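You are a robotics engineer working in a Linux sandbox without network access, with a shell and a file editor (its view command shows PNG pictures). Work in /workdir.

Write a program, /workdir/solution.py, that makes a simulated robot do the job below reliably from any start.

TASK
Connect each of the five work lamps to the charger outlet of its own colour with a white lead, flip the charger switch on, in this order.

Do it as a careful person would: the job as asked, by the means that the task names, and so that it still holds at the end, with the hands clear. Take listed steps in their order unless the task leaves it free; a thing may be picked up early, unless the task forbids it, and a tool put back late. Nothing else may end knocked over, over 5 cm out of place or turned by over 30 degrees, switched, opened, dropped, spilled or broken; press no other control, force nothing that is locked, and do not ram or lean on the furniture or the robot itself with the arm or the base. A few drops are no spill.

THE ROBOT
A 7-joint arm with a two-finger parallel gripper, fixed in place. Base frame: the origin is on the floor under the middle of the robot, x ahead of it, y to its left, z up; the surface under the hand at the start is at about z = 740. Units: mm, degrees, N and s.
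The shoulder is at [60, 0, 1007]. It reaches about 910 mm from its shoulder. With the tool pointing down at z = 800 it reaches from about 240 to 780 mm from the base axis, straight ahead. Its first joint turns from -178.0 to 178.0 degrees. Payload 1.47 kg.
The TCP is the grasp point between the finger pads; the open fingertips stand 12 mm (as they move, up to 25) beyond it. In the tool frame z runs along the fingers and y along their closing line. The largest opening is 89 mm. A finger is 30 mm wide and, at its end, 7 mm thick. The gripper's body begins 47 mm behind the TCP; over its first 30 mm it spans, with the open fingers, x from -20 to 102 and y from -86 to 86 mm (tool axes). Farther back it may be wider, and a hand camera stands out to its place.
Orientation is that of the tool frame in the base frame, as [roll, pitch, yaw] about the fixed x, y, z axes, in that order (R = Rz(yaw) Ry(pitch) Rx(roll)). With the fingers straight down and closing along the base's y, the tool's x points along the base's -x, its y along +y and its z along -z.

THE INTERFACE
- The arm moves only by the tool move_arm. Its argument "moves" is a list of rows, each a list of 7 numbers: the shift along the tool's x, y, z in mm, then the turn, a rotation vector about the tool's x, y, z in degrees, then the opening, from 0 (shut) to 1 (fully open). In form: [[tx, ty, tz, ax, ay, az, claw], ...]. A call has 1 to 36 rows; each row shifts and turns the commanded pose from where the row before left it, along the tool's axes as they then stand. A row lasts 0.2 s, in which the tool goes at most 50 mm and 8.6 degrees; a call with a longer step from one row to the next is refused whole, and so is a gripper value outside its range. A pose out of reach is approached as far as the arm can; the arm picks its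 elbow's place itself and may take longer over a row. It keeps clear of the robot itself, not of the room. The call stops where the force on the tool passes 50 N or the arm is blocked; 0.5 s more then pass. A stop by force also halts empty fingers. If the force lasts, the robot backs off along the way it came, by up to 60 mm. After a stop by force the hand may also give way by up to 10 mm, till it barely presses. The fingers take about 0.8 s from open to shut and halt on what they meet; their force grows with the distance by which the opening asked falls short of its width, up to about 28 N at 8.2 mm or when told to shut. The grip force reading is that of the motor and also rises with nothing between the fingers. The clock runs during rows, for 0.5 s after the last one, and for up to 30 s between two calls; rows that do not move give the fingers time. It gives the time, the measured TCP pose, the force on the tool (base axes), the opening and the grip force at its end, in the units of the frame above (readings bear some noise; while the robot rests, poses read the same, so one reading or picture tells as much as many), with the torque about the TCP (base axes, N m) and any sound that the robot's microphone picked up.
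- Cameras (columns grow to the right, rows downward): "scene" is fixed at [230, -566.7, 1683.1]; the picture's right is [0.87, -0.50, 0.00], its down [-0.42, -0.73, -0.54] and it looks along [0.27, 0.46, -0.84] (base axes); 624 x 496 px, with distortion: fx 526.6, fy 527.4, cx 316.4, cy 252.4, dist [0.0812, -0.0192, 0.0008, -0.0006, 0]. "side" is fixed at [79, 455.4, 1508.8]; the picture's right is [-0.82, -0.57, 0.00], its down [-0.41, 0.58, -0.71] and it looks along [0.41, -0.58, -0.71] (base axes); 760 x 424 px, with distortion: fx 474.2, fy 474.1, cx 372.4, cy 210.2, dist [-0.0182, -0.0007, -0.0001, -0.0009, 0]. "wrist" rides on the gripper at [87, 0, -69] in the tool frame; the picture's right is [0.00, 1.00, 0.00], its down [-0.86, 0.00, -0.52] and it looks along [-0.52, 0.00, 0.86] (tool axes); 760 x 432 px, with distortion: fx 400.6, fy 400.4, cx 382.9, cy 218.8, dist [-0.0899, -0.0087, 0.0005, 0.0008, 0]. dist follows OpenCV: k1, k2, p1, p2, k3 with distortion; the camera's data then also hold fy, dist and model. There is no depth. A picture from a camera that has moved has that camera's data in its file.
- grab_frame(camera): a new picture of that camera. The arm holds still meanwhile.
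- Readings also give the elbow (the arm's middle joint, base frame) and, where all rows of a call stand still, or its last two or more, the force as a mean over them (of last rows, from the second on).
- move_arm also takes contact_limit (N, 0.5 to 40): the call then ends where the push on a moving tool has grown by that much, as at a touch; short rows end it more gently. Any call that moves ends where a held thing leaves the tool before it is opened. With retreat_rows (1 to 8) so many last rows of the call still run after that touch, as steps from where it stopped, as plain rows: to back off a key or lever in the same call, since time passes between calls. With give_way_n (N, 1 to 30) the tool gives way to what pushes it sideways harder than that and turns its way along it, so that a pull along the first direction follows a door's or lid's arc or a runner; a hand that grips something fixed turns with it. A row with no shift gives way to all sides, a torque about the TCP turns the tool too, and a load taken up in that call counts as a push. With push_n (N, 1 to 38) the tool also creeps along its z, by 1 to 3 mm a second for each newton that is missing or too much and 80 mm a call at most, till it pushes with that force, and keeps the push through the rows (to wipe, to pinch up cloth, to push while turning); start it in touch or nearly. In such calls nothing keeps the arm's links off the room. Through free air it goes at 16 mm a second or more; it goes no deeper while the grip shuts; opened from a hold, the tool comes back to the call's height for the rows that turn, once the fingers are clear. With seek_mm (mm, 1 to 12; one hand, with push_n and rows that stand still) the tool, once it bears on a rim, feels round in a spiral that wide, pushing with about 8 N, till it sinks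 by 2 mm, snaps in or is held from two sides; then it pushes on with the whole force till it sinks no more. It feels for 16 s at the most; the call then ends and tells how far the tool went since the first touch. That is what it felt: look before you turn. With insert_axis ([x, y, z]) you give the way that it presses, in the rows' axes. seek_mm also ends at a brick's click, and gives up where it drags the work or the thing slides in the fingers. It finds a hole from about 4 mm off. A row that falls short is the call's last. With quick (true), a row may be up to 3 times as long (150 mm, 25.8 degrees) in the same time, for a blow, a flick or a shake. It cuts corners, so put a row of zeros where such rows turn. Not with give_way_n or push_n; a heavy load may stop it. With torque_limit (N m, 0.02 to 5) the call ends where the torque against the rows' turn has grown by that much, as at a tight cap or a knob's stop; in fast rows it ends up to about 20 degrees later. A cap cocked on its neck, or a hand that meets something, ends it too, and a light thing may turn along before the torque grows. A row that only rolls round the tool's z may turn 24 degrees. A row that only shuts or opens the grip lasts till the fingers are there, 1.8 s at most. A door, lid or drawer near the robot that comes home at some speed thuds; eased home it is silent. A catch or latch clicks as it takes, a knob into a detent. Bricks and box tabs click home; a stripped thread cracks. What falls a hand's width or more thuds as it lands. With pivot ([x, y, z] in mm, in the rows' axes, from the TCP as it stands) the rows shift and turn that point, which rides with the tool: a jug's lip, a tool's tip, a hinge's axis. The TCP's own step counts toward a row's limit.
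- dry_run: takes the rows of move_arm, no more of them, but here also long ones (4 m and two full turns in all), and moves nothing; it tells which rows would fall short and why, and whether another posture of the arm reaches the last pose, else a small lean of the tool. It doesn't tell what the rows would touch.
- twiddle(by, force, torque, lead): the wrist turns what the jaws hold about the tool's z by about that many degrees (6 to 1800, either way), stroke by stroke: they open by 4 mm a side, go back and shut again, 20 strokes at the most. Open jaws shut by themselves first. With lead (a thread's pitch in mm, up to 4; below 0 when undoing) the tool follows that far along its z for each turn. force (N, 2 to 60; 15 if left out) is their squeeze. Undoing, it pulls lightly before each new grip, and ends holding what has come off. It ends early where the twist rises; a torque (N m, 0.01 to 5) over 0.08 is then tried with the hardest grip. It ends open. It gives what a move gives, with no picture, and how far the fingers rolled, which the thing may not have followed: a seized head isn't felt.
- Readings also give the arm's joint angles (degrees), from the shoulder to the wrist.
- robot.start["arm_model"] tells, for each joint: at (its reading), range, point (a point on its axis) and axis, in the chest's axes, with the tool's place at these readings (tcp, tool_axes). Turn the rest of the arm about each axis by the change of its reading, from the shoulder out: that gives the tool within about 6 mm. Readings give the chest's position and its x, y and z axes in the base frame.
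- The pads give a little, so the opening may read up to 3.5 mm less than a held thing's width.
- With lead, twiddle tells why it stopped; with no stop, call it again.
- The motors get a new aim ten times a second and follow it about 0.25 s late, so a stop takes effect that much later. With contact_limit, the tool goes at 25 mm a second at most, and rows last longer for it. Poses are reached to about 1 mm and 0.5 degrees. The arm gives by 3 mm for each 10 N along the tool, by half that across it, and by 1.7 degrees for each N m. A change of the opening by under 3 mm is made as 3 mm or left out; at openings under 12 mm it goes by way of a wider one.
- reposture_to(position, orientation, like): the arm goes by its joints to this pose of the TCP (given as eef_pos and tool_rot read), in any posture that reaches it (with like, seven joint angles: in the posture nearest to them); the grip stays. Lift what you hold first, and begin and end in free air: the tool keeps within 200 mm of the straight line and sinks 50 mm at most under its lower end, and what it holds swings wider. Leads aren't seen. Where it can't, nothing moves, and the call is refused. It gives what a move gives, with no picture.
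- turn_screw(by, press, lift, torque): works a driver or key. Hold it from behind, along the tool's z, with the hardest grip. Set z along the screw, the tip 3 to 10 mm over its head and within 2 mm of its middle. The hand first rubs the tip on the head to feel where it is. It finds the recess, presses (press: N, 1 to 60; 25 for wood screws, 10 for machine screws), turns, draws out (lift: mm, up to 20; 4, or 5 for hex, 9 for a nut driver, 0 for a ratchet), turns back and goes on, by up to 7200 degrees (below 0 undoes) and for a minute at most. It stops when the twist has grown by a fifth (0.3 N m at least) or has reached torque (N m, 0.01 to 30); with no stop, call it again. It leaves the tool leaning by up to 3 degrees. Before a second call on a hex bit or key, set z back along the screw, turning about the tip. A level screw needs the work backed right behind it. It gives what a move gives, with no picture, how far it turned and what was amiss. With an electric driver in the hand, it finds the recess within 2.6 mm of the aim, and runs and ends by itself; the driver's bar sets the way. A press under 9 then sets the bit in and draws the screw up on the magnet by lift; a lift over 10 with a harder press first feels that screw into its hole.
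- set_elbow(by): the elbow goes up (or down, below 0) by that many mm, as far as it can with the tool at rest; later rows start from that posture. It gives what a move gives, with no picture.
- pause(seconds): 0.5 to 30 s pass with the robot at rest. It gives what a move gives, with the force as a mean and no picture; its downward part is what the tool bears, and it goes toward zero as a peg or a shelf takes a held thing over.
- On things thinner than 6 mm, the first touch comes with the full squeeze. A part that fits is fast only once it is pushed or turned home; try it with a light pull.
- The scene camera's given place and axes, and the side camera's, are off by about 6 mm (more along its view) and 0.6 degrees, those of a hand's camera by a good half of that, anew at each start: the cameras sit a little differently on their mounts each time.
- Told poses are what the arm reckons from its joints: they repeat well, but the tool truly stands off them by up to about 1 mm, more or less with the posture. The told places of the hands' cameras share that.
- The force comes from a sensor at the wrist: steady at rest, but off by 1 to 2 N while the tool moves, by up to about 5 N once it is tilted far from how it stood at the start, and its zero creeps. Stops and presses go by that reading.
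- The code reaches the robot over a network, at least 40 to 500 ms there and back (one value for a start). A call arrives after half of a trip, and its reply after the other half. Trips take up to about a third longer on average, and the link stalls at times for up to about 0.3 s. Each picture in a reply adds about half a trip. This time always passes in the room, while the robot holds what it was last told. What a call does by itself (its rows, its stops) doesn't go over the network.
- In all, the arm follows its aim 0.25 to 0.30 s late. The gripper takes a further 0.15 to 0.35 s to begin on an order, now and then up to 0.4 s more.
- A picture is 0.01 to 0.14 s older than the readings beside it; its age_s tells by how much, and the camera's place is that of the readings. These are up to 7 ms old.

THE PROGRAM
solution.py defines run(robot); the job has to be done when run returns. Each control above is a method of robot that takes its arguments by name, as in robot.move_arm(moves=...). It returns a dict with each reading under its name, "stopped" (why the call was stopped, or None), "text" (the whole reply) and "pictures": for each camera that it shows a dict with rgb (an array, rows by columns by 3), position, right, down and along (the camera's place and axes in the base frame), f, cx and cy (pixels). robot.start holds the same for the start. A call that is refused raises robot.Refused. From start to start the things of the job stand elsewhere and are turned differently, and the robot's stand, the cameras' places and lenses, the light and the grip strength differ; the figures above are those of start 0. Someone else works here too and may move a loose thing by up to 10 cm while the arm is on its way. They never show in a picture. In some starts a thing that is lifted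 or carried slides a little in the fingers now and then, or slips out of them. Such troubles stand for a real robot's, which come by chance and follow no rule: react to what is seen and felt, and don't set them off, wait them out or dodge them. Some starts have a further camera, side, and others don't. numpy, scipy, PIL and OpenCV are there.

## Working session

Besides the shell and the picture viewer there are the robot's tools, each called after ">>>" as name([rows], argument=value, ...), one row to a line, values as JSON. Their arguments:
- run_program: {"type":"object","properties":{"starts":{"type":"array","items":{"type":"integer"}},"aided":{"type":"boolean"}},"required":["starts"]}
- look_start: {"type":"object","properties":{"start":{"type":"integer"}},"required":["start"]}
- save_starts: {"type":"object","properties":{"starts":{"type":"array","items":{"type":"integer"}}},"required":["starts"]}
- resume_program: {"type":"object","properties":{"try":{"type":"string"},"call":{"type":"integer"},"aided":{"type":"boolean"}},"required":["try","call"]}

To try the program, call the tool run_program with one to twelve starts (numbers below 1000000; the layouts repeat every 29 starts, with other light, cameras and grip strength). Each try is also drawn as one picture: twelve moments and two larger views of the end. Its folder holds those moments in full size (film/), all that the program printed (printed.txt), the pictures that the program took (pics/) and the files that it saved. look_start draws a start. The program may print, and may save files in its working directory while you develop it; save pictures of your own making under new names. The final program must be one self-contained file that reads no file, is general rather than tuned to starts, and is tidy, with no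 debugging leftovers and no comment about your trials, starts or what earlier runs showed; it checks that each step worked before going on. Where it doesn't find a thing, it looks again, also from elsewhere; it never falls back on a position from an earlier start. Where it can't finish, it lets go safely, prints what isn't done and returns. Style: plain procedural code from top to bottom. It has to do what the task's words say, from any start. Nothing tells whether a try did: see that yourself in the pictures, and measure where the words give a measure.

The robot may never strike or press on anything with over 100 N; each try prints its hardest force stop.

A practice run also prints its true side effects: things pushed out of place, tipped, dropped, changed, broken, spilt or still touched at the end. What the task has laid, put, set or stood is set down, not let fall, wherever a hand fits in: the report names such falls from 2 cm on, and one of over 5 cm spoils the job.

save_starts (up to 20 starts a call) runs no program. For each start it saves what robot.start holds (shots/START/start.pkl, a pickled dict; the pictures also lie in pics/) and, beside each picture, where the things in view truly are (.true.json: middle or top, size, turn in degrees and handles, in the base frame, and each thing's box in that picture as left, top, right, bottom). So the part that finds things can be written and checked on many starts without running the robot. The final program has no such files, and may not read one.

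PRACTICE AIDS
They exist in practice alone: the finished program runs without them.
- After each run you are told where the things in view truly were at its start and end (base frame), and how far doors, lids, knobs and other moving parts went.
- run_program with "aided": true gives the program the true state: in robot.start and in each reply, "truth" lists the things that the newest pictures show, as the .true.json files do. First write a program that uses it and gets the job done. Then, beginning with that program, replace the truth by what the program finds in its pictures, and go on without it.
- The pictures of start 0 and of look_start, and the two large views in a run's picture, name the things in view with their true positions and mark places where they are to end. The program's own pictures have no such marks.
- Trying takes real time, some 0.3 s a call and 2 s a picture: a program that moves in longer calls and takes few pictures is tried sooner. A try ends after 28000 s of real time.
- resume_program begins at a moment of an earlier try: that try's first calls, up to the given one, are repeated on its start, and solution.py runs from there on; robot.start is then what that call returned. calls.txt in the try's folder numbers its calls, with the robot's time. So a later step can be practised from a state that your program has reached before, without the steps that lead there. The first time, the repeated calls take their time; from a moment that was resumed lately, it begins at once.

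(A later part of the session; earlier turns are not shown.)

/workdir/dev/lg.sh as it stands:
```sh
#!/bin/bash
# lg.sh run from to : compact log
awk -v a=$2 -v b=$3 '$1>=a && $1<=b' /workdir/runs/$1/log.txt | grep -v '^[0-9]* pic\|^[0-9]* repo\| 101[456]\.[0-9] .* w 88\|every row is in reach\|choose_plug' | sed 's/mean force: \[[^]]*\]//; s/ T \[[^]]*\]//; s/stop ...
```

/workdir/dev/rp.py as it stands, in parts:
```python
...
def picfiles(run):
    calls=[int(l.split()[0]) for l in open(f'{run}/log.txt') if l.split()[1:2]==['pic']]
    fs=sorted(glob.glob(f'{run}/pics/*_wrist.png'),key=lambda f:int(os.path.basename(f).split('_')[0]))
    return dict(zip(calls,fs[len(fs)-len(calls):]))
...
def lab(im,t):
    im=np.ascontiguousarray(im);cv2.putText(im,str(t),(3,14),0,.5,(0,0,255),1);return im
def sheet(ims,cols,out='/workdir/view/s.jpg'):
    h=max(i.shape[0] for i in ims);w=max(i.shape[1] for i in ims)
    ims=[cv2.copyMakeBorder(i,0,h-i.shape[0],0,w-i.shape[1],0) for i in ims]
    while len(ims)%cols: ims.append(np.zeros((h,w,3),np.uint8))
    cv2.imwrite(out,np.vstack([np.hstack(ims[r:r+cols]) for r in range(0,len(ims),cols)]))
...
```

>>> run_program(starts=[163,169,170,157,146,158,151,152,153,161,164,171])

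```text
start 163: the program ran to its end; ended at 1182 s after 502 calls; force stops 0; side effects: none; picture: runs/026_start163/film.png
truly, at the start (base frame, mm): charging lead middle [418.0, 148.0, 742.0]; charging plug middle [392.0, 22.0, 746.0], turned -107.0 degrees; charging plug middle [435.0, 21.0, 746.0], turned -79.0 degrees; charging lead middle [615.0, 170.0, 742.0]; charging plug middle [603.0, 42.0, 746.0], turned -101.0 degrees; charging plug middle [647.0, 45.0, 746.0], turned -73.0 degrees; charging lead middle [575.0, -211.0, 742.0]; charging plug middle [587.0, -83.0, 746.0], turned -76.0 degrees; charging plug middle [630.0, -95.0, 746.0], turned 89.0 degrees; charging lead middle [578.0, -359.0, 743.0]; charging plug middle [566.0, -232.0, 746.0], turned -95.0 degrees; charging plug middle [610.0, -234.0, 746.0], turned 164.0 degrees; charging lead middle [502.0, -445.0, 743.0]; charging plug middle [532.0, -319.0, 746.0], turned 67.0 degrees; charging plug middle [572.0, -337.0, 746.0], turned -114.0 degrees; charger switch middle [739.0, -176.0, 818.0], slid to 0.0 (shut 0.0, open 14.0)
truly, at the end (base frame, mm): charging lead middle [563.0, 79.0, 761.0]; charging plug middle [662.0, -71.0, 776.0], turned -1.0 degrees; charging plug middle [659.0, 229.0, 776.0], turned 45.0 degrees; charging lead middle [546.0, 59.0, 754.0]; charging plug middle [662.0, -27.0, 776.0], turned 175.0 degrees; charging plug middle [662.0, 150.0, 776.0], turned -176.0 degrees; charging lead middle [594.0, -95.0, 767.0]; charging plug middle [661.0, 68.0, 776.0], turned -63.0 degrees; charging plug middle [662.0, -159.0, 776.0], turned 166.0 degrees; charging lead middle [570.0, -195.0, 757.0]; charging plug middle [662.0, -115.0, 776.0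], turned 20.0 degrees; charging plug middle [662.0, -300.0, 777.0], turned 162.0 degrees; charging lead middle [543.0, -290.0, 757.0]; charging plug middle [662.0, -203.0, 776.0], turned 122.0 degrees; charging plug middle [662.0, -380.0, 776.0], turned 164.0 degrees; charger switch middle [739.0, -190.0, 818.0], slid to 14.0 (shut 0.0, open 14.0)
truly, parts that move: charger switch slides from 0 (shut) to 14 (open) mm: 0 at the start, 0 to 14 on the way, 14 at the end
Done: all five lamps are connected and the charger is on.
40:bO 64:draw_o 64:bL! 93:bL 122:rL 148:draw_o 148:rO! 177:rO 201:lay_do 201:pL! 227:draw_o 227:oL! 251:lay_do 251:pO! 280:pO 307:lay_do 307:pL! 331:lay_do 331:pL! 360:pL 389:oO 418:oL 450:yL 479:yO 502:switch real 5558s r-160/70 o-204/-380 y-72/228 b-28/150 p-116/-300

start 169: the program ran to its end; ended at 829 s after 382 calls; force stops 0; side effects: none; picture: runs/026_start169/film.png
truly, at the start (base frame, mm): charging lead middle [514.0, 199.0, 743.0]; charging plug middle [464.0, 75.0, 746.0], turned 12.0 degrees; charging plug middle [500.0, 78.0, 746.0], turned -75.0 degrees; charging lead middle [543.0, 208.0, 744.0]; charging plug middle [566.0, 81.0, 746.0], turned 12.0 degrees; charging plug middle [607.0, 97.0, 746.0], turned 5.0 degrees; charging lead middle [508.0, -175.0, 742.0]; charging plug middle [462.0, -58.0, 746.0], turned -52.0 degrees; charging plug middle [504.0, -44.0, 746.0], turned 116.0 degrees; charging lead middle [461.0, -389.0, 742.0]; charging plug middle [415.0, -269.0, 746.0], turned -70.0 degrees; charging plug middle [458.0, -260.0, 746.0], turned -89.0 degrees; charging lead middle [569.0, -387.0, 742.0]; charging plug middle [546.0, -260.0, 746.0], turned -102.0 degrees; charging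 plug middle [590.0, -260.0, 746.0], turned -100.0 degrees; charger switch middle [739.0, -176.0, 818.0], slid to 0.0 (shut 0.0, open 14.0)
truly, at the end (base frame, mm): charging lead middle [612.0, 104.0, 757.0]; charging plug middle [663.0, 150.0, 776.0], turned 34.0 degrees; charging plug middle [662.0, -27.0, 776.0], turned -11.0 degrees; charging lead middle [583.0, 80.0, 765.0]; charging plug middle [662.0, -71.0, 776.0], turned 148.0 degrees; charging plug middle [662.0, 231.0, 776.0], turned 151.0 degrees; charging lead middle [549.0, -43.0, 757.0]; charging plug middle [661.0, 70.0, 776.0], turned 12.0 degrees; charging plug middle [662.0, -159.0, 776.0], turned 137.0 degrees; charging lead middle [542.0, -291.0, 756.0]; charging plug middle [662.0, -203.0, 776.0], turned 136.0 degrees; charging plug middle [660.0, -379.0, 776.0], turned -168.0 degrees; charging lead middle [544.0, -209.0, 756.0]; charging plug middle [662.0, -115.0, 776.0], turned 134.0 degrees; charging plug middle [662.0, -300.0, 776.0], turned 18.0 degrees; charger switch middle [739.0, -190.0, 818.0], slid to 14.0 (shut 0.0, open 14.0)
truly, parts that move: charger switch slides from 0 (shut) to 14 (open) mm: 0 at the start, 0 to 14 on the way, 14 at the end
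Done: all five lamps are connected and the charger is on.
47:yL 76:yO 100:lay_do 100:bL! 129:bO 158:bL 187:rO 217:rL 246:pL 275:pO 301:draw_o 301:oL! 330:oO 359:oL 382:switch real 3366s r-158/71 o-202/-378 y-70/231 b-26/151 p-114/-298

start 170: the program ran to its end; ended at 1120 s after 488 calls; force stops 0; side effects: none; picture: runs/026_start170/film.png
truly, at the start (base frame, mm): charging lead middle [551.0, 44.0, 743.0]; charging plug middle [596.0, -66.0, 746.0], turned -75.0 degrees; charging plug middle [638.0, -54.0, 746.0], turned 127.0 degrees; charging lead middle [637.0, 256.0, 742.0]; charging plug middle [587.0, 147.0, 746.0], turned 19.0 degrees; charging plug middle [625.0, 125.0, 746.0], turned 74.0 degrees; charging lead middle [563.0, -88.0, 742.0]; charging plug middle [491.0, 19.0, 746.0], turned -50.0 degrees; charging plug middle [532.0, 37.0, 746.0], turned 119.0 degrees; charging lead middle [439.0, -402.0, 742.0]; charging plug middle [451.0, -273.0, 746.0], turned -97.0 degrees; charging plug middle [493.0, -285.0, 746.0], turned -115.0 degrees; charging lead middle [624.0, -386.0, 742.0]; charging plug middle [564.0, -280.0, 746.0], turned -85.0 degrees; charging plug middle [600.0, -256.0, 746.0], turned 107.0 degrees; charger switch middle [739.0, -176.0, 818.0], slid to 0.0 (shut 0.0, open 14.0)
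truly, at the end (base frame, mm): charging lead middle [565.0, 74.0, 760.0]; charging plug middle [662.0, -71.0, 776.0], turned 171.0 degrees; charging plug middle [662.0, 230.0, 776.0], turned -126.0 degrees; charging lead middle [546.0, 49.0, 754.0]; charging plug middle [662.0, -27.0, 776.0], turned -178.0 degrees; charging plug middle [663.0, 150.0, 776.0], turned -144.0 degrees; charging lead middle [552.0, -31.0, 758.0]; charging plug middle [662.0, -159.0, 776.0], turned 176.0 degrees; charging plug middle [662.0, 70.0, 776.0], turned 99.0 degrees; charging lead middle [543.0, -295.0, 757.0]; charging plug middle [662.0, -203.0, 776.0], turned -12.0 degrees; charging plug middle [662.0, -380.0, 776.0], turned 47.0 degrees; charging lead middle [544.0, -206.0, 756.0]; charging plug middle [662.0, -115.0, 776.0], turned -7.0 degrees; charging plug middle [662.0, -300.0, 776.0], turned 82.0 degrees; charger switch middle [739.0, -190.0, 818.0], slid to 14.0 (shut 0.0, open 14.0)
truly, parts that move: charger switch slides from 0 (shut) to 14 (open) mm: 0 at the start, 0 to 14 on the way, 14 at the end
Done: all five lamps are connected and the charger is on.
39:draw_o 39:rO! 63:draw_o 63:rL! 92:bO 121:bL 150:yL 179:yO 216:draw_o 216:rL! 245:rO 269:lay_do 269:rL! 298:rL 327:pL 356:pO 380:draw_o 380:oL! 409:oL 436:lay_do 436:oO! 465:oO 488:switch real 5058s r-160/69 o-204/-380 y-72/229 b-28/150 p-116/-300

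start 157: the program ran to its end; ended at 742 s after 377 calls; force stops 0; side effects: none; picture: runs/026_start157/film.png
truly, at the start (base frame, mm): charging lead middle [466.0, 214.0, 742.0]; charging plug middle [427.0, 91.0, 746.0], turned -113.0 degrees; charging plug middle [470.0, 85.0, 746.0], turned -85.0 degrees; charging lead middle [629.0, 249.0, 742.0]; charging plug middle [603.0, 130.0, 746.0], turned 40.0 degrees; charging plug middle [645.0, 118.0, 746.0], turned 85.0 degrees; charging lead middle [588.0, -229.0, 742.0]; charging plug middle [536.0, -111.0, 746.0], turned -68.0 degrees; charging plug middle [579.0, -100.0, 746.0], turned -86.0 degrees; charging lead middle [497.0, -413.0, 743.0]; charging plug middle [430.0, -303.0, 746.0], turned -149.0 degrees; charging plug middle [470.0, -286.0, 746.0], turned -177.0 degrees; charging lead middle [534.0, -487.0, 743.0]; charging plug middle [562.0, -362.0, 746.0], turned -110.0 degrees; charging plug middle [603.0, -378.0, 746.0], turned 112.0 degrees; charger switch middle [739.0, -176.0, 818.0], slid to 0.0 (shut 0.0, open 14.0)
truly, at the end (base frame, mm): charging lead middle [543.0, 64.0, 757.0]; charging plug middle [662.0, -27.0, 776.0], turned 152.0 degrees; charging plug middle [662.0, 150.0, 776.0], turned 117.0 degrees; charging lead middle [565.0, 77.0, 757.0]; charging plug middle [662.0, -71.0, 776.0], turned 179.0 degrees; charging plug middle [662.0, 230.0, 776.0], turned 147.0 degrees; charging lead middle [551.0, -47.0, 754.0]; charging plug middle [662.0, 70.0, 776.0], turned -8.0 degrees; charging plug middle [662.0, -159.0, 776.0], turned 22.0 degrees; charging lead middle [544.0, -217.0, 757.0]; charging plug middle [662.0, -115.0, 776.0], turned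 -15.0 degrees; charging plug middle [662.0, -300.0, 776.0], turned -6.0 degrees; charging lead middle [544.0, -298.0, 756.0]; charging plug middle [662.0, -203.0, 776.0], turned 16.0 degrees; charging plug middle [663.0, -379.0, 776.0], turned 36.0 degrees; charger switch middle [739.0, -190.0, 818.0], slid to 14.0 (shut 0.0, open 14.0)
truly, parts that move: charger switch slides from 0 (shut) to 14 (open) mm: 0 at the start, 0 to 14 on the way, 14 at the end
Done: all five lamps are connected and the charger is on.
40:rO 69:rL 95:draw_o 95:yL! 124:yL 153:yO 182:pL 211:pO 240:oL 267:lay_do 267:oO! 296:oO 325:bL 354:bO 377:switch real 3105s r-158/71 o-202/-378 y-70/230 b-26/151 p-114/-298

start 146: the program ran to its end; ended at 780 s after 401 calls; force stops 0; side effects: none; picture: runs/026_start146/film.png
truly, at the start (base frame, mm): charging lead middle [443.0, 188.0, 742.0]; charging plug middle [423.0, 61.0, 746.0], turned -104.0 degrees; charging plug middle [467.0, 62.0, 746.0], turned -76.0 degrees; charging lead middle [607.0, 197.0, 742.0]; charging plug middle [538.0, 96.0, 746.0], turned -71.0 degrees; charging plug middle [573.0, 69.0, 746.0], turned 63.0 degrees; charging lead middle [460.0, -87.0, 742.0]; charging plug middle [507.0, 33.0, 746.0], turned -112.0 degrees; charging plug middle [545.0, 10.0, 746.0], turned -131.0 degrees; charging lead middle [519.0, -310.0, 742.0]; charging plug middle [579.0, -196.0, 746.0], turned -111.0 degrees; charging plug middle [614.0, -223.0, 746.0], turned -151.0 degrees; charging lead middle [624.0, -418.0, 742.0]; charging plug middle [572.0, -308.0, 746.0], turned 120.0 degrees; charging plug middle [610.0, -287.0, 746.0], turned 109.0 degrees; charger switch middle [739.0, -176.0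, 818.0], slid to 0.0 (shut 0.0, open 14.0)
truly, at the end (base frame, mm): charging lead middle [544.0, 63.0, 756.0]; charging plug middle [662.0, -27.0, 776.0], turned -171.0 degrees; charging plug middle [663.0, 150.0, 776.0], turned -174.0 degrees; charging lead middle [607.0, 106.0, 757.0]; charging plug middle [662.0, -71.0, 776.0], turned 51.0 degrees; charging plug middle [663.0, 231.0, 776.0], turned 71.0 degrees; charging lead middle [552.0, -47.0, 753.0]; charging plug middle [662.0, 70.0, 776.0], turned 23.0 degrees; charging plug middle [662.0, -159.0, 776.0], turned 24.0 degrees; charging lead middle [543.0, -294.0, 756.0]; charging plug middle [662.0, -203.0, 776.0], turned -19.0 degrees; charging plug middle [663.0, -380.0, 776.0], turned 87.0 degrees; charging lead middle [626.0, -271.0, 774.0]; charging plug middle [661.0, -116.0, 776.0], turned -86.0 degrees; charging plug middle [655.0, -303.0, 776.0], turned -43.0 degrees; charger switch middle [739.0, -190.0, 818.0], slid to 14.0 (shut 0.0, open 14.0)
truly, parts that move: charger switch slides from 0 (shut) to 14 (open) mm: 0 at the start, 0 to 14 on the way, 14 at the end
Done: all five lamps are connected and the charger is on.
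40:pL 66:draw_o 66:pO! 95:pO 124:oL 156:oO 185:rO 214:rL 238:lay_do 238:yL! 267:yL 291:lay_do 291:yO! 320:yO 349:bL 378:bO 401:switch real 3461s r-158/72 o-202/-377 y-70/231 b-26/151 p-114/-298

start 158: the program ran to its end; ended at 796 s after 400 calls; force stops 0; side effects: none; picture: runs/026_start158/film.png
truly, at the start (base frame, mm): charging lead middle [438.0, 55.0, 743.0]; charging plug middle [360.0, -45.0, 746.0], turned -34.0 degrees; charging plug middle [398.0, -69.0, 746.0], turned -12.0 degrees; charging lead middle [483.0, 129.0, 743.0]; charging plug middle [471.0, 2.0, 747.0], turned -86.0 degrees; charging plug middle [515.0, 4.0, 746.0], turned -72.0 degrees; charging lead middle [608.0, -162.0, 742.0]; charging plug middle [592.0, -42.0, 746.0], turned -110.0 degrees; charging plug middle [635.0, -33.0, 746.0], turned 85.0 degrees; charging lead middle [489.0, -328.0, 742.0]; charging plug middle [402.0, -232.0, 746.0], turned -49.0 degrees; charging plug middle [440.0, -209.0, 746.0], turned -68.0 degrees; charging lead middle [623.0, -495.0, 742.0]; charging plug middle [573.0, -376.0, 746.0], turned -69.0 degrees; charging plug middle [616.0, -367.0, 746.0], turned -87.0 degrees; charger switch middle [739.0, -226.0, 818.0], slid to 0.0 (shut 0.0, open 14.0)
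truly, at the end (base frame, mm): charging lead middle [570.0, 34.0, 769.0]; charging plug middle [662.0, -77.0, 776.0], turned -174.0 degrees; charging plug middle [662.0, 100.0, 776.0], turned 170.0 degrees; charging lead middle [565.0, 33.0, 760.0]; charging plug middle [662.0, -121.0, 776.0], turned 153.0 degrees; charging plug middle [662.0, 180.0, 776.0], turned 140.0 degrees; charging lead middle [551.0, -100.0, 759.0]; charging plug middle [662.0, -209.0, 776.0], turned 174.0 degrees; charging plug middle [662.0, 20.0, 776.0], turned -144.0 degrees; charging lead middle [544.0, -260.0, 756.0]; charging plug middle [662.0, -165.0, 776.0], turned 48.0 degrees; charging plug middle [663.0, -350.0, 776.0], turned 47.0 degrees; charging lead middle [544.0, -340.0, 756.0]; charging plug middle [662.0, -253.0, 776.0], turned -16.0 degrees; charging plug middle [662.0, -431.0, 776.0], turned -82.0 degrees; charger switch middle [739.0, -240.0, 818.0], slid to 14.0 (shut 0.0, open 14.0)
truly, parts that move: charger switch slides from 0 (shut) to 14 (open) mm: 0 at the start, 0 to 14 on the way, 14 at the end
Done: all five lamps are connected and the charger is on.
35:lay_do 35:rO! 64:pL 93:pO 122:oO 146:draw_o 146:oL! 176:oL 206:rO 235:rL 264:yL 288:lay_do 288:yO! 317:yO 347:bL 377:bO 400:switch real 3371s r-209/20 o-253/-430 y-121/179 b-77/100 p-165/-350

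start 151: the program ran to its end; ended at 832 s after 438 calls; force stops 0; side effects: none; picture: runs/026_start151/film.png
truly, at the start (base frame, mm): charging lead middle [445.0, 106.0, 742.0]; charging plug middle [425.0, -21.0, 746.0], turned -104.0 degrees; charging plug middle [469.0, -21.0, 746.0], turned -76.0 degrees; charging lead middle [615.0, 131.0, 742.0]; charging plug middle [604.0, 9.0, 746.0], turned -55.0 degrees; charging plug middle [647.0, 3.0, 746.0], turned 92.0 degrees; charging lead middle [541.0, -225.0, 744.0]; charging plug middle [490.0, -114.0, 746.0], turned -152.0 degrees; charging plug middle [529.0, -94.0, 746.0], turned -148.0 degrees; charging lead middle [444.0, -452.0, 742.0]; charging plug middle [402.0, -330.0, 746.0], turned -66.0 degrees; charging plug middle [446.0, -323.0, 746.0], turned -98.0 degrees; charging lead middle [537.0, -335.0, 742.0]; charging plug middle [600.0, -223.0, 746.0], turned 48.0 degrees; charging plug middle [634.0, -250.0, 746.0], turned -146.0 degrees; charger switch middle [739.0, -226.0, 818.0], slid to 0.0 (shut 0.0, open 14.0)
truly, at the end (base frame, mm): charging lead middle [543.0, 13.0, 757.0]; charging plug middle [662.0, -77.0, 776.0], turned -106.0 degrees; charging plug middle [662.0, 100.0, 776.0], turned -158.0 degrees; charging lead middle [565.0, 27.0, 758.0]; charging plug middle [662.0, -121.0, 776.0], turned 19.0 degrees; charging plug middle [662.0, 180.0, 776.0], turned 133.0 degrees; charging lead middle [551.0, -88.0, 755.0]; charging plug middle [662.0, 20.0, 776.0], turned -162.0 degrees; charging plug middle [662.0, -209.0, 776.0], turned 12.0 degrees; charging lead middle [543.0, -345.0, 757.0]; charging plug middle [662.0, -253.0, 776.0], turned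 -155.0 degrees; charging plug middle [662.0, -431.0, 776.0], turned -87.0 degrees; charging lead middle [554.0, -281.0, 755.0]; charging plug middle [662.0, -165.0, 776.0], turned 162.0 degrees; charging plug middle [663.0, -350.0, 776.0], turned 148.0 degrees; charger switch middle [739.0, -240.0, 818.0], slid to 14.0 (shut 0.0, open 14.0)
truly, parts that move: charger switch slides from 0 (shut) to 14 (open) mm: 0 at the start, 0 to 14 on the way, 14 at the end
Done: all five lamps are connected and the charger is on.
46:return 78:draw_o 78:yL! 107:rO 136:rL 160:draw_o 160:pL! 189:pL 218:pO 248:oL 280:oO 309:yL 338:yO 368:bL 415:bO 438:switch real 3314s r-207/22 o-251/-428 y-119/181 b-75/102 p-163/-347

start 152: the program ran to its end; ended at 724 s after 348 calls; force stops 0; side effects: none; picture: runs/026_start152/film.png
truly, at the start (base frame, mm): charging lead middle [455.0, 131.0, 742.0]; charging plug middle [389.0, 21.0, 746.0], turned -126.0 degrees; charging plug middle [430.0, 5.0, 746.0], turned -98.0 degrees; charging lead middle [610.0, 301.0, 742.0]; charging plug middle [554.0, 194.0, 746.0], turned -53.0 degrees; charging plug middle [591.0, 171.0, 746.0], turned 70.0 degrees; charging lead middle [518.0, -11.0, 742.0]; charging plug middle [501.0, 117.0, 746.0], turned -84.0 degrees; charging plug middle [545.0, 115.0, 746.0], turned -102.0 degrees; charging lead middle [539.0, -287.0, 742.0]; charging plug middle [567.0, -185.0, 746.0], turned -148.0 degrees; charging plug middle [611.0, -180.0, 746.0], turned 27.0 degrees; charging lead middle [610.0, -384.0, 742.0]; charging plug middle [575.0, -260.0, 746.0], turned 95.0 degrees; charging plug middle [618.0, -255.0, 746.0], turned -106.0 degrees; charger switch middle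 [739.0, -126.0, 818.0], slid to 0.0 (shut 0.0, open 14.0)
truly, at the end (base frame, mm): charging lead middle [543.0, 113.0, 757.0]; charging plug middle [662.0, 23.0, 776.0], turned -173.0 degrees; charging plug middle [662.0, 200.0, 776.0], turned 146.0 degrees; charging lead middle [564.0, 125.0, 757.0]; charging plug middle [662.0, -21.0, 776.0], turned -177.0 degrees; charging plug middle [659.0, 280.0, 776.0], turned 157.0 degrees; charging lead middle [551.0, 4.0, 754.0]; charging plug middle [662.0, 120.0, 776.0], turned -136.0 degrees; charging plug middle [662.0, -109.0, 776.0], turned 2.0 degrees; charging lead middle [572.0, -206.0, 757.0]; charging plug middle [663.0, -330.0, 776.0], turned 51.0 degrees; charging plug middle [661.0, -153.0, 776.0], turned 21.0 degrees; charging lead middle [557.0, -192.0, 756.0]; charging plug middle [661.0, -65.0, 777.0], turned 174.0 degrees; charging plug middle [663.0, -250.0, 776.0], turned 103.0 degrees; charger switch middle [739.0, -140.0, 818.0], slid to 14.0 (shut 0.0, open 14.0)
truly, parts that move: charger switch slides from 0 (shut) to 14 (open) mm: 0 at the start, 0 to 14 on the way, 14 at the end
Done: all five lamps are connected and the charger is on.
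40:oL 69:oO 98:rO 127:rL 156:yL 185:yO 214:bL 243:bO 272:pL 296:lay_do 296:pO! 325:pO 348:switch real 2764s r-108/122 o-152/-328 y-20/281 b24/201 p-64/-248

start 153: the program ran to its end; ended at 781 s after 377 calls; force stops 0; side effects: none; picture: runs/026_start153/film.png
truly, at the start (base frame, mm): charging lead middle [461.0, 57.0, 742.0]; charging plug middle [413.0, -63.0, 746.0], turned -117.0 degrees; charging plug middle [456.0, -72.0, 746.0], turned -89.0 degrees; charging lead middle [583.0, 143.0, 742.0]; charging plug middle [586.0, 14.0, 746.0], turned -94.0 degrees; charging plug middle [629.0, 23.0, 746.0], turned -66.0 degrees; charging lead middle [541.0, -189.0, 742.0]; charging plug middle [565.0, -62.0, 746.0], turned -102.0 degrees; charging plug middle [606.0, -78.0, 746.0], turned -120.0 degrees; charging lead middle [540.0, -570.0, 742.0]; charging plug middle [525.0, -442.0, 746.0], turned -84.0 degrees; charging plug middle [569.0, -444.0, 746.0], turned -103.0 degrees; charging lead middle [617.0, -440.0, 742.0]; charging plug middle [587.0, -315.0, 746.0], turned -78.0 degrees; charging plug middle [631.0, -312.0, 746.0], turned -96.0 degrees; charger switch middle [739.0, -226.0, 818.0], slid to 0.0 (shut 0.0, open 14.0)
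truly, at the end (base frame, mm): charging lead middle [544.0, 14.0, 756.0]; charging plug middle [662.0, -77.0, 776.0], turned 165.0 degrees; charging plug middle [662.0, 100.0, 776.0], turned 174.0 degrees; charging lead middle [567.0, 34.0, 757.0]; charging plug middle [662.0, -121.0, 776.0], turned 164.0 degrees; charging plug middle [662.0, 180.0, 776.0], turned 47.0 degrees; charging lead middle [544.0, -257.0, 756.0]; charging plug middle [662.0, -165.0, 775.0], turned 1.0 degrees; charging plug middle [662.0, -350.0, 776.0], turned 36.0 degrees; charging lead middle [550.0, -97.0, 757.0]; charging plug middle [662.0, 20.0, 776.0], turned -136.0 degrees; charging plug middle [662.0, -209.0, 776.0], turned -7.0 degrees; charging lead middle [600.0, -373.0, 763.0]; charging plug middle [662.0, -253.0, 776.0], turned 22.0 degrees; charging plug middle [663.0, -430.0, 776.0], turned -91.0 degrees; charger switch middle [739.0, -240.0, 818.0], slid to 14.0 (shut 0.0, open 14.0)
truly, parts that move: charger switch slides from 0 (shut) to 14 (open) mm: 0 at the start, 0 to 14 on the way, 14 at the end
Done: all five lamps are connected and the charger is on.
40:oO 64:lay_do 64:oL! 94:oL 124:pL 153:pO 182:yL 211:yO 241:bL 271:bO 295:lay_do 295:rO! 325:rO 354:rL 377:switch real 3142s r-210/20 o-254/-430 y-122/179 b-78/100 p-166/-350

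start 161: the program ran to its end; ended at 1060 s after 440 calls; force stops 0; side effects: none; picture: runs/026_start161/film.png
truly, at the start (base frame, mm): charging lead middle [565.0, 136.0, 742.0]; charging plug middle [586.0, 10.0, 746.0], turned -86.0 degrees; charging plug middle [628.0, 24.0, 746.0], turned -58.0 degrees; charging lead middle [482.0, 181.0, 742.0]; charging plug middle [456.0, 54.0, 746.0], turned -107.0 degrees; charging plug middle [500.0, 53.0, 746.0], turned -79.0 degrees; charging lead middle [453.0, -204.0, 742.0]; charging plug middle [421.0, -80.0, 746.0], turned -77.0 degrees; charging plug middle [465.0, -76.0, 746.0], turned -95.0 degrees; charging lead middle [550.0, -507.0, 742.0]; charging plug middle [519.0, -382.0, 746.0], turned -76.0 degrees; charging plug middle [563.0, -378.0, 746.0], turned 104.0 degrees; charging lead middle [602.0, -318.0, 743.0]; charging plug middle [600.0, -201.0, 746.0], turned 170.0 degrees; charging plug middle [643.0, -192.0, 746.0], turned 164.0 degrees; charger switch middle [739.0, -176.0, 818.0], slid to 0.0 (shut 0.0, open 14.0)
truly, at the end (base frame, mm): charging lead middle [551.0, -43.0, 755.0]; charging plug middle [662.0, -159.0, 776.0], turned -47.0 degrees; charging plug middle [663.0, 70.0, 776.0], turned -167.0 degrees; charging lead middle [565.0, 81.0, 757.0]; charging plug middle [662.0, -71.0, 776.0], turned 50.0 degrees; charging plug middle [662.0, 230.0, 776.0], turned 116.0 degrees; charging lead middle [543.0, 63.0, 757.0]; charging plug middle [662.0, 150.0, 776.0], turned -10.0 degrees; charging plug middle [662.0, -27.0, 776.0], turned 14.0 degrees; charging lead middle [544.0, -297.0, 757.0]; charging plug middle [662.0, -203.0, 776.0], turned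 129.0 degrees; charging plug middle [663.0, -381.0, 776.0], turned -12.0 degrees; charging lead middle [545.0, -222.0, 761.0]; charging plug middle [663.0, -301.0, 776.0], turned 172.0 degrees; charging plug middle [661.0, -115.0, 776.0], turned 179.0 degrees; charger switch middle [739.0, -190.0, 818.0], slid to 14.0 (shut 0.0, open 14.0)
truly, parts that move: charger switch slides from 0 (shut) to 14 (open) mm: 0 at the start, 0 to 14 on the way, 14 at the end
Done: all five lamps are connected and the charger is on.
40:rL 69:rO 93:lay_do 93:yL! 122:yL 147:draw_o 147:yO! 176:yO 206:bL 232:draw_o 232:bO! 261:bO 287:draw_o 287:pL! 323:pL 352:pO 388:oL 417:oO 440:switch real 4543s r-158/72 o-202/-378 y-70/230 b-26/151 p-114/-298

start 164: the program ran to its end; ended at 1338 s after 563 calls; force stops 0; side effects: none; picture: runs/026_start164/film.png
truly, at the start (base frame, mm): charging lead middle [414.0, 114.0, 742.0]; charging plug middle [416.0, -15.0, 746.0], turned -94.0 degrees; charging plug middle [460.0, -7.0, 746.0], turned -66.0 degrees; charging lead middle [629.0, 203.0, 742.0]; charging plug middle [588.0, 89.0, 746.0], turned -30.0 degrees; charging plug middle [628.0, 71.0, 746.0], turned 78.0 degrees; charging lead middle [535.0, -221.0, 742.0]; charging plug middle [543.0, -130.0, 746.0], turned -177.0 degrees; charging plug middle [583.0, -111.0, 746.0], turned -160.0 degrees; charging lead middle [470.0, -440.0, 742.0]; charging plug middle [462.0, -312.0, 746.0], turned -76.0 degrees; charging plug middle [506.0, -317.0, 746.0], turned 84.0 degrees; charging lead middle [661.0, -453.0, 742.0]; charging plug middle [591.0, -345.0, 746.0], turned -58.0 degrees; charging plug middle [631.0, -327.0, 746.0], turned -77.0 degrees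; charger switch middle [739.0, -176.0, 818.0], slid to 0.0 (shut 0.0, open 14.0)
truly, at the end (base frame, mm): charging lead middle [544.0, 60.0, 756.0]; charging plug middle [662.0, -27.0, 776.0], turned 156.0 degrees; charging plug middle [662.0, 150.0, 776.0], turned -10.0 degrees; charging lead middle [566.0, 79.0, 753.0]; charging plug middle [662.0, -71.0, 776.0], turned -136.0 degrees; charging plug middle [662.0, 231.0, 776.0], turned -111.0 degrees; charging lead middle [579.0, -43.0, 761.0]; charging plug middle [662.0, -159.0, 776.0], turned -15.0 degrees; charging plug middle [662.0, 71.0, 776.0], turned 87.0 degrees; charging lead middle [543.0, -295.0, 761.0]; charging plug middle [662.0, -203.0, 776.0], turned 160.0 degrees; charging plug middle [662.0, -380.0, 776.0], turned 17.0 degrees; charging lead middle [589.0, -234.0, 764.0]; charging plug middle [662.0, -115.0, 777.0], turned -167.0 degrees; charging plug middle [663.0, -299.0, 776.0], turned 168.0 degrees; charger switch middle [739.0, -190.0, 818.0], slid to 14.0 (shut 0.0, open 14.0)
truly, parts that move: charger switch slides from 0 (shut) to 14 (open) mm: 0 at the start, 0 to 14 on the way, 14 at the end
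Done: all five lamps are connected and the charger is on.
37:return 78:return 108:lay_do 108:yL! 137:yO 161:lay_do 161:yL! 197:yL 226:bO 250:lay_do 250:bL! 279:bL 326:rL 373:rO 397:lay_do 397:pL! 426:pL 450:lay_do 450:pO! 479:pO 508:oL 540:oO 563:switch real 6099s r-159/71 o-203/-379 y-71/230 b-27/149 p-115/-299

start 171: the program ran to its end; ended at 870 s after 410 calls; force stops 0; side effects: none; picture: runs/026_start171/film.png
truly, at the start (base frame, mm): charging lead middle [472.0, 195.0, 742.0]; charging plug middle [419.0, 77.0, 746.0], turned -119.0 degrees; charging plug middle [462.0, 66.0, 746.0], turned -91.0 degrees; charging lead middle [616.0, 140.0, 742.0]; charging plug middle [577.0, 17.0, 746.0], turned -113.0 degrees; charging plug middle [621.0, 11.0, 746.0], turned -85.0 degrees; charging lead middle [500.0, -213.0, 742.0]; charging plug middle [453.0, -93.0, 746.0], turned -47.0 degrees; charging plug middle [497.0, -85.0, 746.0], turned -105.0 degrees; charging lead middle [428.0, -419.0, 742.0]; charging plug middle [402.0, -293.0, 746.0], turned -80.0 degrees; charging plug middle [446.0, -292.0, 746.0], turned -98.0 degrees; charging lead middle [575.0, -403.0, 742.0]; charging plug middle [507.0, -294.0, 747.0], turned -157.0 degrees; charging plug middle [549.0, -277.0, 746.0], turned -69.0 degrees; charger switch middle [739.0, -176.0, 818.0], slid to 0.0 (shut 0.0, open 14.0)
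truly, at the end (base frame, mm): charging lead middle [544.0, 63.0, 756.0]; charging plug middle [662.0, -27.0, 776.0], turned 161.0 degrees; charging plug middle [663.0, 150.0, 776.0], turned 107.0 degrees; charging lead middle [600.0, 95.0, 761.0]; charging plug middle [662.0, -71.0, 776.0], turned 126.0 degrees; charging plug middle [662.0, 230.0, 776.0], turned 67.0 degrees; charging lead middle [555.0, -74.0, 756.0]; charging plug middle [662.0, 68.0, 776.0], turned -63.0 degrees; charging plug middle [662.0, -159.0, 776.0], turned 31.0 degrees; charging lead middle [543.0, -294.0, 756.0]; charging plug middle [662.0, -203.0, 776.0], turned 2.0 degrees; charging plug middle [663.0, -380.0, 776.0], turned 84.0 degrees; charging lead middle [551.0, -219.0, 756.0]; charging plug middle [662.0, -115.0, 776.0], turned 53.0 degrees; charging plug middle [663.0, -299.0, 776.0], turned 25.0 degrees; charger switch middle [739.0, -190.0, 818.0], slid to 14.0 (shut 0.0, open 14.0)
truly, parts that move: charger switch slides from 0 (shut) to 14 (open) mm: 0 at the start, 0 to 14 on the way, 14 at the end
Done: all five lamps are connected and the charger is on.
37:return 67:draw_o 67:yL! 96:yL 125:yO 154:bL 183:bO 212:rO 242:rL 271:pL 297:draw_o 297:pO! 326:pO 355:oL 387:oO 410:switch real 3352s r-157/72 o-201/-377 y-69/231 b-25/152 p-113/-298
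```

```bash
cd /workdir; mkdir -p dev/old6; cp dev/p*.py dev/old6; python3 dev/why.py 026 | sed 's/ [0-9]*:[a-z][A-Z]()//g' | cut -c1-400; grep -c snap runs/026_*/log.txt; ls runs/026_start146/film
```

```text
026_start146 66:pO!(cov,w2.9,draw) 95:pO(w16.7) 238:yL!(cov,lay) 291:yO!(cov,lay)
026_start151 78:yL!(w2.5,draw) 160:pL!(w2.8,draw) 248:oL(rch)
026_start152 296:pO!(cov,lay) 325:pO(cov)
026_start153 64:oL!(lay) 94:oL(rch) 295:rO!(cov,lay)
026_start157 95:yL!(w2.9,draw) 124:yL(cov) 267:oO!(cov,lay)
026_start158 35:rO!(lay) 146:oL!(cov,w2.9,draw) 176:oL(rch) 288:yO!(cov,lay)
026_start161 93:yL!(cov,lay) 147:yO!(cov,w2.9,draw) 232:bO!(cov,w2.9,draw) 287:pL!(w2.9,draw) 323:pL(ph) 388:oL(ph)
026_start163 64:bL!(w2.9,draw) 148:rO!(w2.4,draw) 201:pL!(lay) 227:oL!(cov,w3.1,draw) 251:pO!(cov,lay) 307:pL!(cov,TAUT,lay) 331:pL!(cov,lay)
026_start164 108:yL!(lay) 161:yL!(lay) 197:yL(ph) 250:bL!(cov,lay) 397:pL!(lay) 450:pO!(cov,lay)
026_start169 47:yL(ph) 100:bL!(cov,lay) 301:oL!(cov,w2.8,draw)
026_start170 39:rO!(cov,w2.1,draw) 63:rL!(w2.7,draw) 216:rL!(cov,w0.0,w2.7,draw) 269:rL!(cov,lay) 380:oL!(cov,w2.7,draw) 436:oO!(cov,lay)
026_start171 67:yL!(w3.0,draw) 297:pO!(cov,w3.0,draw)
runs/026_start146/log.txt:10
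runs/026_start151/log.txt:10
runs/026_start152/log.txt:10
runs/026_start153/log.txt:10
runs/026_start157/log.txt:10
runs/026_start158/log.txt:10
runs/026_start161/log.txt:10
runs/026_start163/log.txt:10
runs/026_start164/log.txt:10
runs/026_start169/log.txt:10
runs/026_start170/log.txt:10
runs/026_start171/log.txt:10
00_0s.png
01_29s.png
02_68s.png
03_97s.png
04_127s.png
05_178s.png
06_251s.png
07_313s.png
08_385s.png
09_479s.png
10_635s.png
11_780s.png
```

View /workdir/runs/026_start146/film.png

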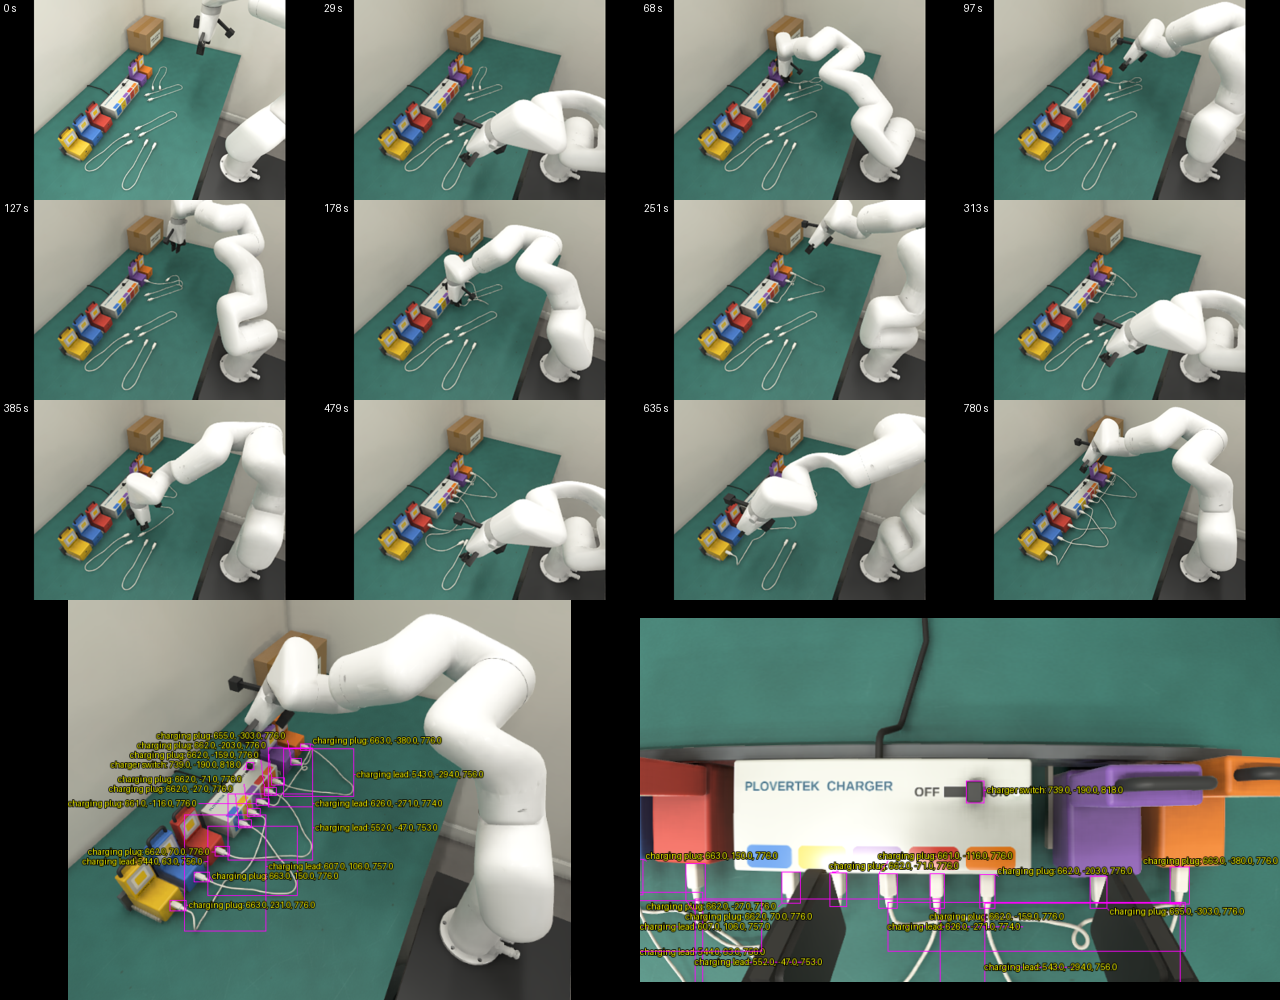

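```bash
cd /workdir; grep -H 'lamp_in_place\|plug_seen_in' runs/026_*/log.txt | sed 's/\[\. [. ]*\]//' | cut -c6-130; bash dev/lg.sh 026_start169 35 47 200; bash dev/lg.sh 026_start161 310 323 200 | grep -v 'move [0-9]* t'
```

```text
026_start151/log.txt:381    lamp_in_place [ <675.0 -163.4 h0.0 s0.97> blue <669.4 101.7 h0.5 s0.67>] -> False
026_start164/log.txt:292    lamp_in_place [ <675.4 -114.9 h0.1 s0.95> blue <671.3 149.2 h0.7 s0.75>] -> False
026_start164/log.txt:339    lamp_in_place [ <675.4 -114.9 h0.1 s0.95> red <670.7 70.9 h0.6 s0.73>] -> False
35 move 2 {'contact_limit': 7} t76 [628.5 230.8 796. 180. -0. 0.1] F [0.1, 0.0, 0.3] w 12.0 j3 19 j7 -148 e 1197 
36 find_hole [. <674.6 230.7 h0.1>] -> <673.4 230.8 h0.1 s0.85>
36 measure_held_plug -> [[-29.4 0. 20.5] 0.0]
37 move 3 t78 [641.9 230.9 796.5 180. -0. 0.1] F [0.0, -0.1, 0.1] w 12.0 j3 19 j7 -149 e 1188 
38 move 8 {'contact_limit': 22} t81 [653.6 230.4 796.7 180. 0.6 0.4] F [-0.2, -1.5, -0.1] w 12.0 j3 19 j7 -150 e 1177 stopped in row 7: limit
39 move 2 t82 [652.5 230.7 796.4 179.9 -0. -0.1] F [3.2, -0.7, -1.4] w 12.0 j3 19 j7 -150 e 1180 
40 move 2 t83 [652.4 230.7 796.3 179.8 -0.2 -0.2] F [-1.3, -2.1, 5.3] w 12.0 j3 19 j7 -149 e 1181 
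41 move 2 t84 [652.5 230.7 796.5 179.9 0.2 -0.1] F [-2.0, -2.4, 1.5] w 12.0 j3 19 j7 -150 e 1179 
41 tip_is_caught [] -> True
42 move 2 t86 [653.4 231.1 796.7 179.9 0.2 -0.1] F [0.0, -0.1, 0.3] w 22.0 j3 19 j7 -150 e 1178 
43 move 2 t87 [649.5 231.4 796.5 180.4 -0.5 -0.2] F [0.4, -0.2, 0.3] w 22.0 j3 19 j7 -150 e 1184 
44 move 2 t89 [649.4 231.3 796.3 180.4 -0.5 -0.2] F [0.1, -0.7, 0.4] w 12.0 j3 19 j7 -150 e 1184 
45 move 16 {'contact_limit': 32} t92 [655. 231.4 796.1 180.2 1.2 0.4] F [-2.0, -1.4, 1.0] w 12.0 j3 19 j7 -150 e 1173 heard: snap | stopped in row 11: limit
45 push_home [<673.5 230.8 h0.1> 0.0 180.1 -0.0] -> True
45 insert [[yellow lamp] [-29.4 0. 20.5] 180.1 -0.0] -> True
46 move 2 t94 [655.4 231.7 796. 180.2 1.2 0.4] F [0.1, 0.1, 0.1] w 22.0 j3 19 j7 -150 e 1173 
47 move 6 t96 [652.9 232.7 954.7 180.2 1.2 0.4] F [0.2, -0.2, 0.0] w 22.0 j3 22 j7 -152 e 1209 
47 plug_in [<606.0 98.4 h-72.0 s0.92> [yellow lamp]] -> True
310 move 14 {'contact_limit': 7} t764 [ 611.9 -297.3 795.8 -180. -0.1 -0.1] F [-0.3, -0.2, -0.7] w 12.1 j3 -12 j7 146 e 1190 
311 move 2 {'contact_limit': 7} t766 [ 629.6 -297.9 795.5 -180. -0.1 -0.1] F [-0.8, -0.3, -1.3] w 12.1 j3 -12 j7 146 e 1177 
312 find_hole [. <675.8 -298.0 h0.1>] -> <672.5 -299.6 h0.1 s0.90>
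312 measure_held_plug -> [[-29.4 0. 19.6] 0.0]
314 move 8 {'contact_limit': 22} t771 [ 655.5 -299.4 792.9 -180.1 1.4 -0.5] F [0.9, 0.3, -2.0] w 12.1 j3 -12 j7 148 e 1146 stopped in row 8: limit
317 tip_is_caught [] -> True
321 move 16 {'contact_limit': 32} t784 [ 655.6 -300.9 796.6 -179.9 1.7 -0.4] F [-4.9, 2.8, 1.9] w 12.1 j3 -12 j7 148 e 1145 heard: snap | stopped in row 11: limit
321 push_home [<675.0 -299.6 h0.1> 0.0 -179.9 0.0] -> True
321 insert [[purple lamp] [-28.9 -0. 20.1] -179.9 0.0] -> True
323 plug_in [<547.1 -257.7 h57.0 s0.94> [purple lamp]] -> True
```

```bash
cd /workdir; grep -h 'find_lamp' runs/026_start151/log.txt runs/026_start164/log.txt | sed 's/\[\. [. ]*\]//; s/<67[^>]*>//' | awk '$1>300' | cut -c1-100;  bash dev/lg.sh 026_start164 185 197 200 | grep -v 'move [0-9]* t'; bash dev/lg.sh 026_start161 377 388 200 | grep -v 'move [0-9]* t'; grep -h 'heard' runs/026_*/log.txt | grep -o 'heard: [a-z, ]*' | sort | uniq -c
```

```text
387    find_lamp [  red] -> <676.0 22.3 h0.1 s0.69>
387    find_lamp [  orange] -> <676.1 -428.2 h0.5 s0.76>
387    find_lamp [  yellow] -> <675.8 181.2 h0.0 s0.69>
387    find_lamp [  blue] -> <675.4 102.1 h0.1 s0.71>
387    find_lamp [  purple] -> <676.7 -347.5 h0.1 s0.74>
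345    find_lamp [  red] -> <676.6 71.5 h0.1 s0.67>
345    find_lamp [  orange] -> <676.4 -379.0 h0.4 s0.79>
345    find_lamp [  yellow] -> <677.0 230.1 h0.2 s0.50>
345    find_lamp [  blue] -> <676.3 149.4 h0.6 s0.76>
345    find_lamp [  purple] -> <676.4 -298.7 h-0.6 s0.77>
185 move 2 {'contact_limit': 7} t457 [630.7 229.4 795.5 180. -0.1 0.2] F [-0.5, -0.1, 0.0] w 12.2 j3 27 j7 -144 e 1191 
186 find_hole [. <676.2 229.6 h0.1>] -> <672.4 230.0 h0.1 s0.91>
188 move 8 {'contact_limit': 22} t462 [653.6 229.5 796. 180. 0.4 0.5] F [-1.6, -2.0, 0.1] w 12.2 j3 26 j7 -146 e 1173 stopped in row 7: limit
191 tip_is_caught [] -> True
195 move 16 {'contact_limit': 32} t474 [656.1 230.7 795.9 180.2 0.6 -0.2] F [-2.3, -1.5, 0.3] w 12.2 j3 27 j7 -147 e 1170 heard: snap | stopped in row 11: limit
195 push_home [<674.8 230.0 h0.1> 0.0 180.1 -0.0] -> True
195 insert [[yellow lamp] [-28.7 0. 20.2] 180.1 -0.0] -> True
197 plug_in [<585.6 -278.3 h-48.0 s0.95> [yellow lamp]] -> True
377 find_hole [. <675.9 -378.0 h0.1>] -> <672.7 -379.7 h0.1 s0.84>
377 measure_held_plug -> [[-29.2 0. 20.2] 0.0]
379 move 8 {'contact_limit': 22} t922 [ 654. -380. 796. -179.8 0.3 -0.5] F [0.0, 1.5, -0.4] w 12.1 j3 -18 j7 141 e 1093 stopped in row 7: limit
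382 tip_is_caught [] -> True
386 move 16 {'contact_limit': 32} t935 [ 656.3 -380.5 797. -180.3 0.3 0.1] F [-3.1, 0.2, 2.1] w 12.1 j3 -18 j7 142 e 1090 heard: snap | stopped in row 11: limit
386 push_home [<675.2 -379.6 h0.1> 0.0 -179.9 0.0] -> True
386 insert [[orange lamp] [-29.2 0. 20.2] -179.9 0.0] -> True
388 plug_in [<563.3 -377.2 h94.5 s0.96> [orange lamp]] -> True
     12 heard: click
      2 heard: snap
    118 heard: snap 
      1 heard: thud
```

```bash
cd /workdir; grep -H 'thud' runs/0[12]*/log.txt | sed 's/ T \[[^]]*\]//; s/  */ /g' | cut -c6-260
```

```text
014_start21/log.txt:225 repo 0 t489 [ 577.2 294.2 1014.9 0.1 31.1 0. ] F [0.0, -1.2, -1.2] w 14.8 j3 13 j7 53 e 1293 heard: pop, thud
022_start140/log.txt:445 move 5 t1030 [ 358.1 -345.2 1015.6 0.1 31.1 -0.2] F [-0.4, -0.2, -0.3] w 88.4 j3 -64 j7 -39 e 1242 heard: thud
022_start140/log.txt:2378 move 7 {'contact_limit': 6} t5039 [ 572.7 -74.7 953.6 -180.1 -0. 0. ] F [-1.1, -0.9, 1.3] w 21.8 j3 -18 j7 169 e 1286 heard: thud
026_start164/log.txt:397 move 7 {'contact_limit': 6} t956 [ 557.5 -115.2 954.9 0. -0. 0. ] F [-0.2, 0.2, 0.2] w 22.1 j3 -1 j7 -13 e 1289 heard: thud
```

```bash
cd /workdir; bash dev/lg.sh 026_start164 386 400 230; cd dev; cat > t.py <<'EOF'
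from rp import *
r='/workdir/runs/026_start164'
fs=[f for f in sorted(glob.glob(r+'/map_*.png')) if 380<int(f[-7:-4])<470]
pf=picfiles(r); ks=[k for k in pf if 386<k<398]
ims=[lab(cv2.imread(f)[:400,300:-150],f[-7:]) for f in fs]+[lab(cv2.imread(pf[k]),k) for k in ks]
sheet([cv2.resize(i,None,fx=.7,fy=.7) for i in ims],3)
EOF
python3 t.py
```

```text
386 find_leads -> [L([<592.1 -344.1 h112.5 s0.96> <633.1 -327.6 h112.5 s0.96>] None c3 t178) L([<463.6 -311.6 h84.0 s0.96> <507.1 -316.6 h84.0 s0.96>] None c3 t180)]
388 find_again [. <633.1 -327.6 h112.5 s0.96>] -> <632.6 -327.6 h114.0 s0.96>
388 plug_is_free True
388 find_again [. <633.1 -327.6 h112.5 s0.96>] -> <632.6 -327.6 h114.0 s0.96>
390 move 4 t921 [ 632.5 -327.3 830.9 113.9 0.1 0. ] F [-0.3, -0.2, -0.1] w 30.1 j3 13 j7 -138 e 1172 
391 move 2 t922 [ 632.5 -326.9 811. 113.9 0.1 0. ] F [0.2, -0.7, 0.4] w 22.1 j3 13 j7 -138 e 1166 
392 move 3 {'contact_limit': 4} t925 [ 632.4 -327.4 765.9 113.9 0.1 0. ] F [-0.2, 0.0, 0.4] w 22.1 j3 12 j7 -138 e 1148 
393 move 2 t927 [ 632.6 -327.4 766.1 113.9 0.1 0. ] F [-0.2, -0.2, 0.4] w 12.2 j3 12 j7 -138 e 1148 
393 take -> 12.2
394 move 23 {'contact_limit': 7} t943 [ 555.3 -114.3 812.2 0. -0. -0.1] F [-0.2, -0.6, 0.0] w 12.2 j3 -1 j7 -13 e 1265 
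395 move 3 {'contact_limit': 4} t946 [ 555.1 -114.8 766.3 0. -0. -0.1] F [-0.5, 0.0, 1.0] w 12.2 j3 -1 j7 -13 e 1249 
396 move 2 t948 [ 555. -114.8 766.2 0. -0.1 -0.1] F [-0.4, 0.0, 0.7] w 22.1 j3 -1 j7 -13 e 1249 
397 move 7 {'contact_limit': 6} t956 [ 557.5 -115.2 954.9 0. -0. 0. ] F [-0.2, 0.2, 0.2] w 22.1 j3 -1 j7 -13 e 1289 heard: thud
397 lay_down [<633.1 -327.6 h112.5 s0.96> 0.1] -> None
397 lay_better [<633.1 -327.6 h112.5 s0.96> 0 .] -> None
397 plug_in [<633.1 -327.6 h112.5 s0.96> [purple lamp]] -> False
399 move 2 t961 [ 527.9 -344.8 1015. 0.2 31.1 0. ] F [0.0, -0.9, 0.2] w 89.0 j3 21 j7 -60 e 1295 
```

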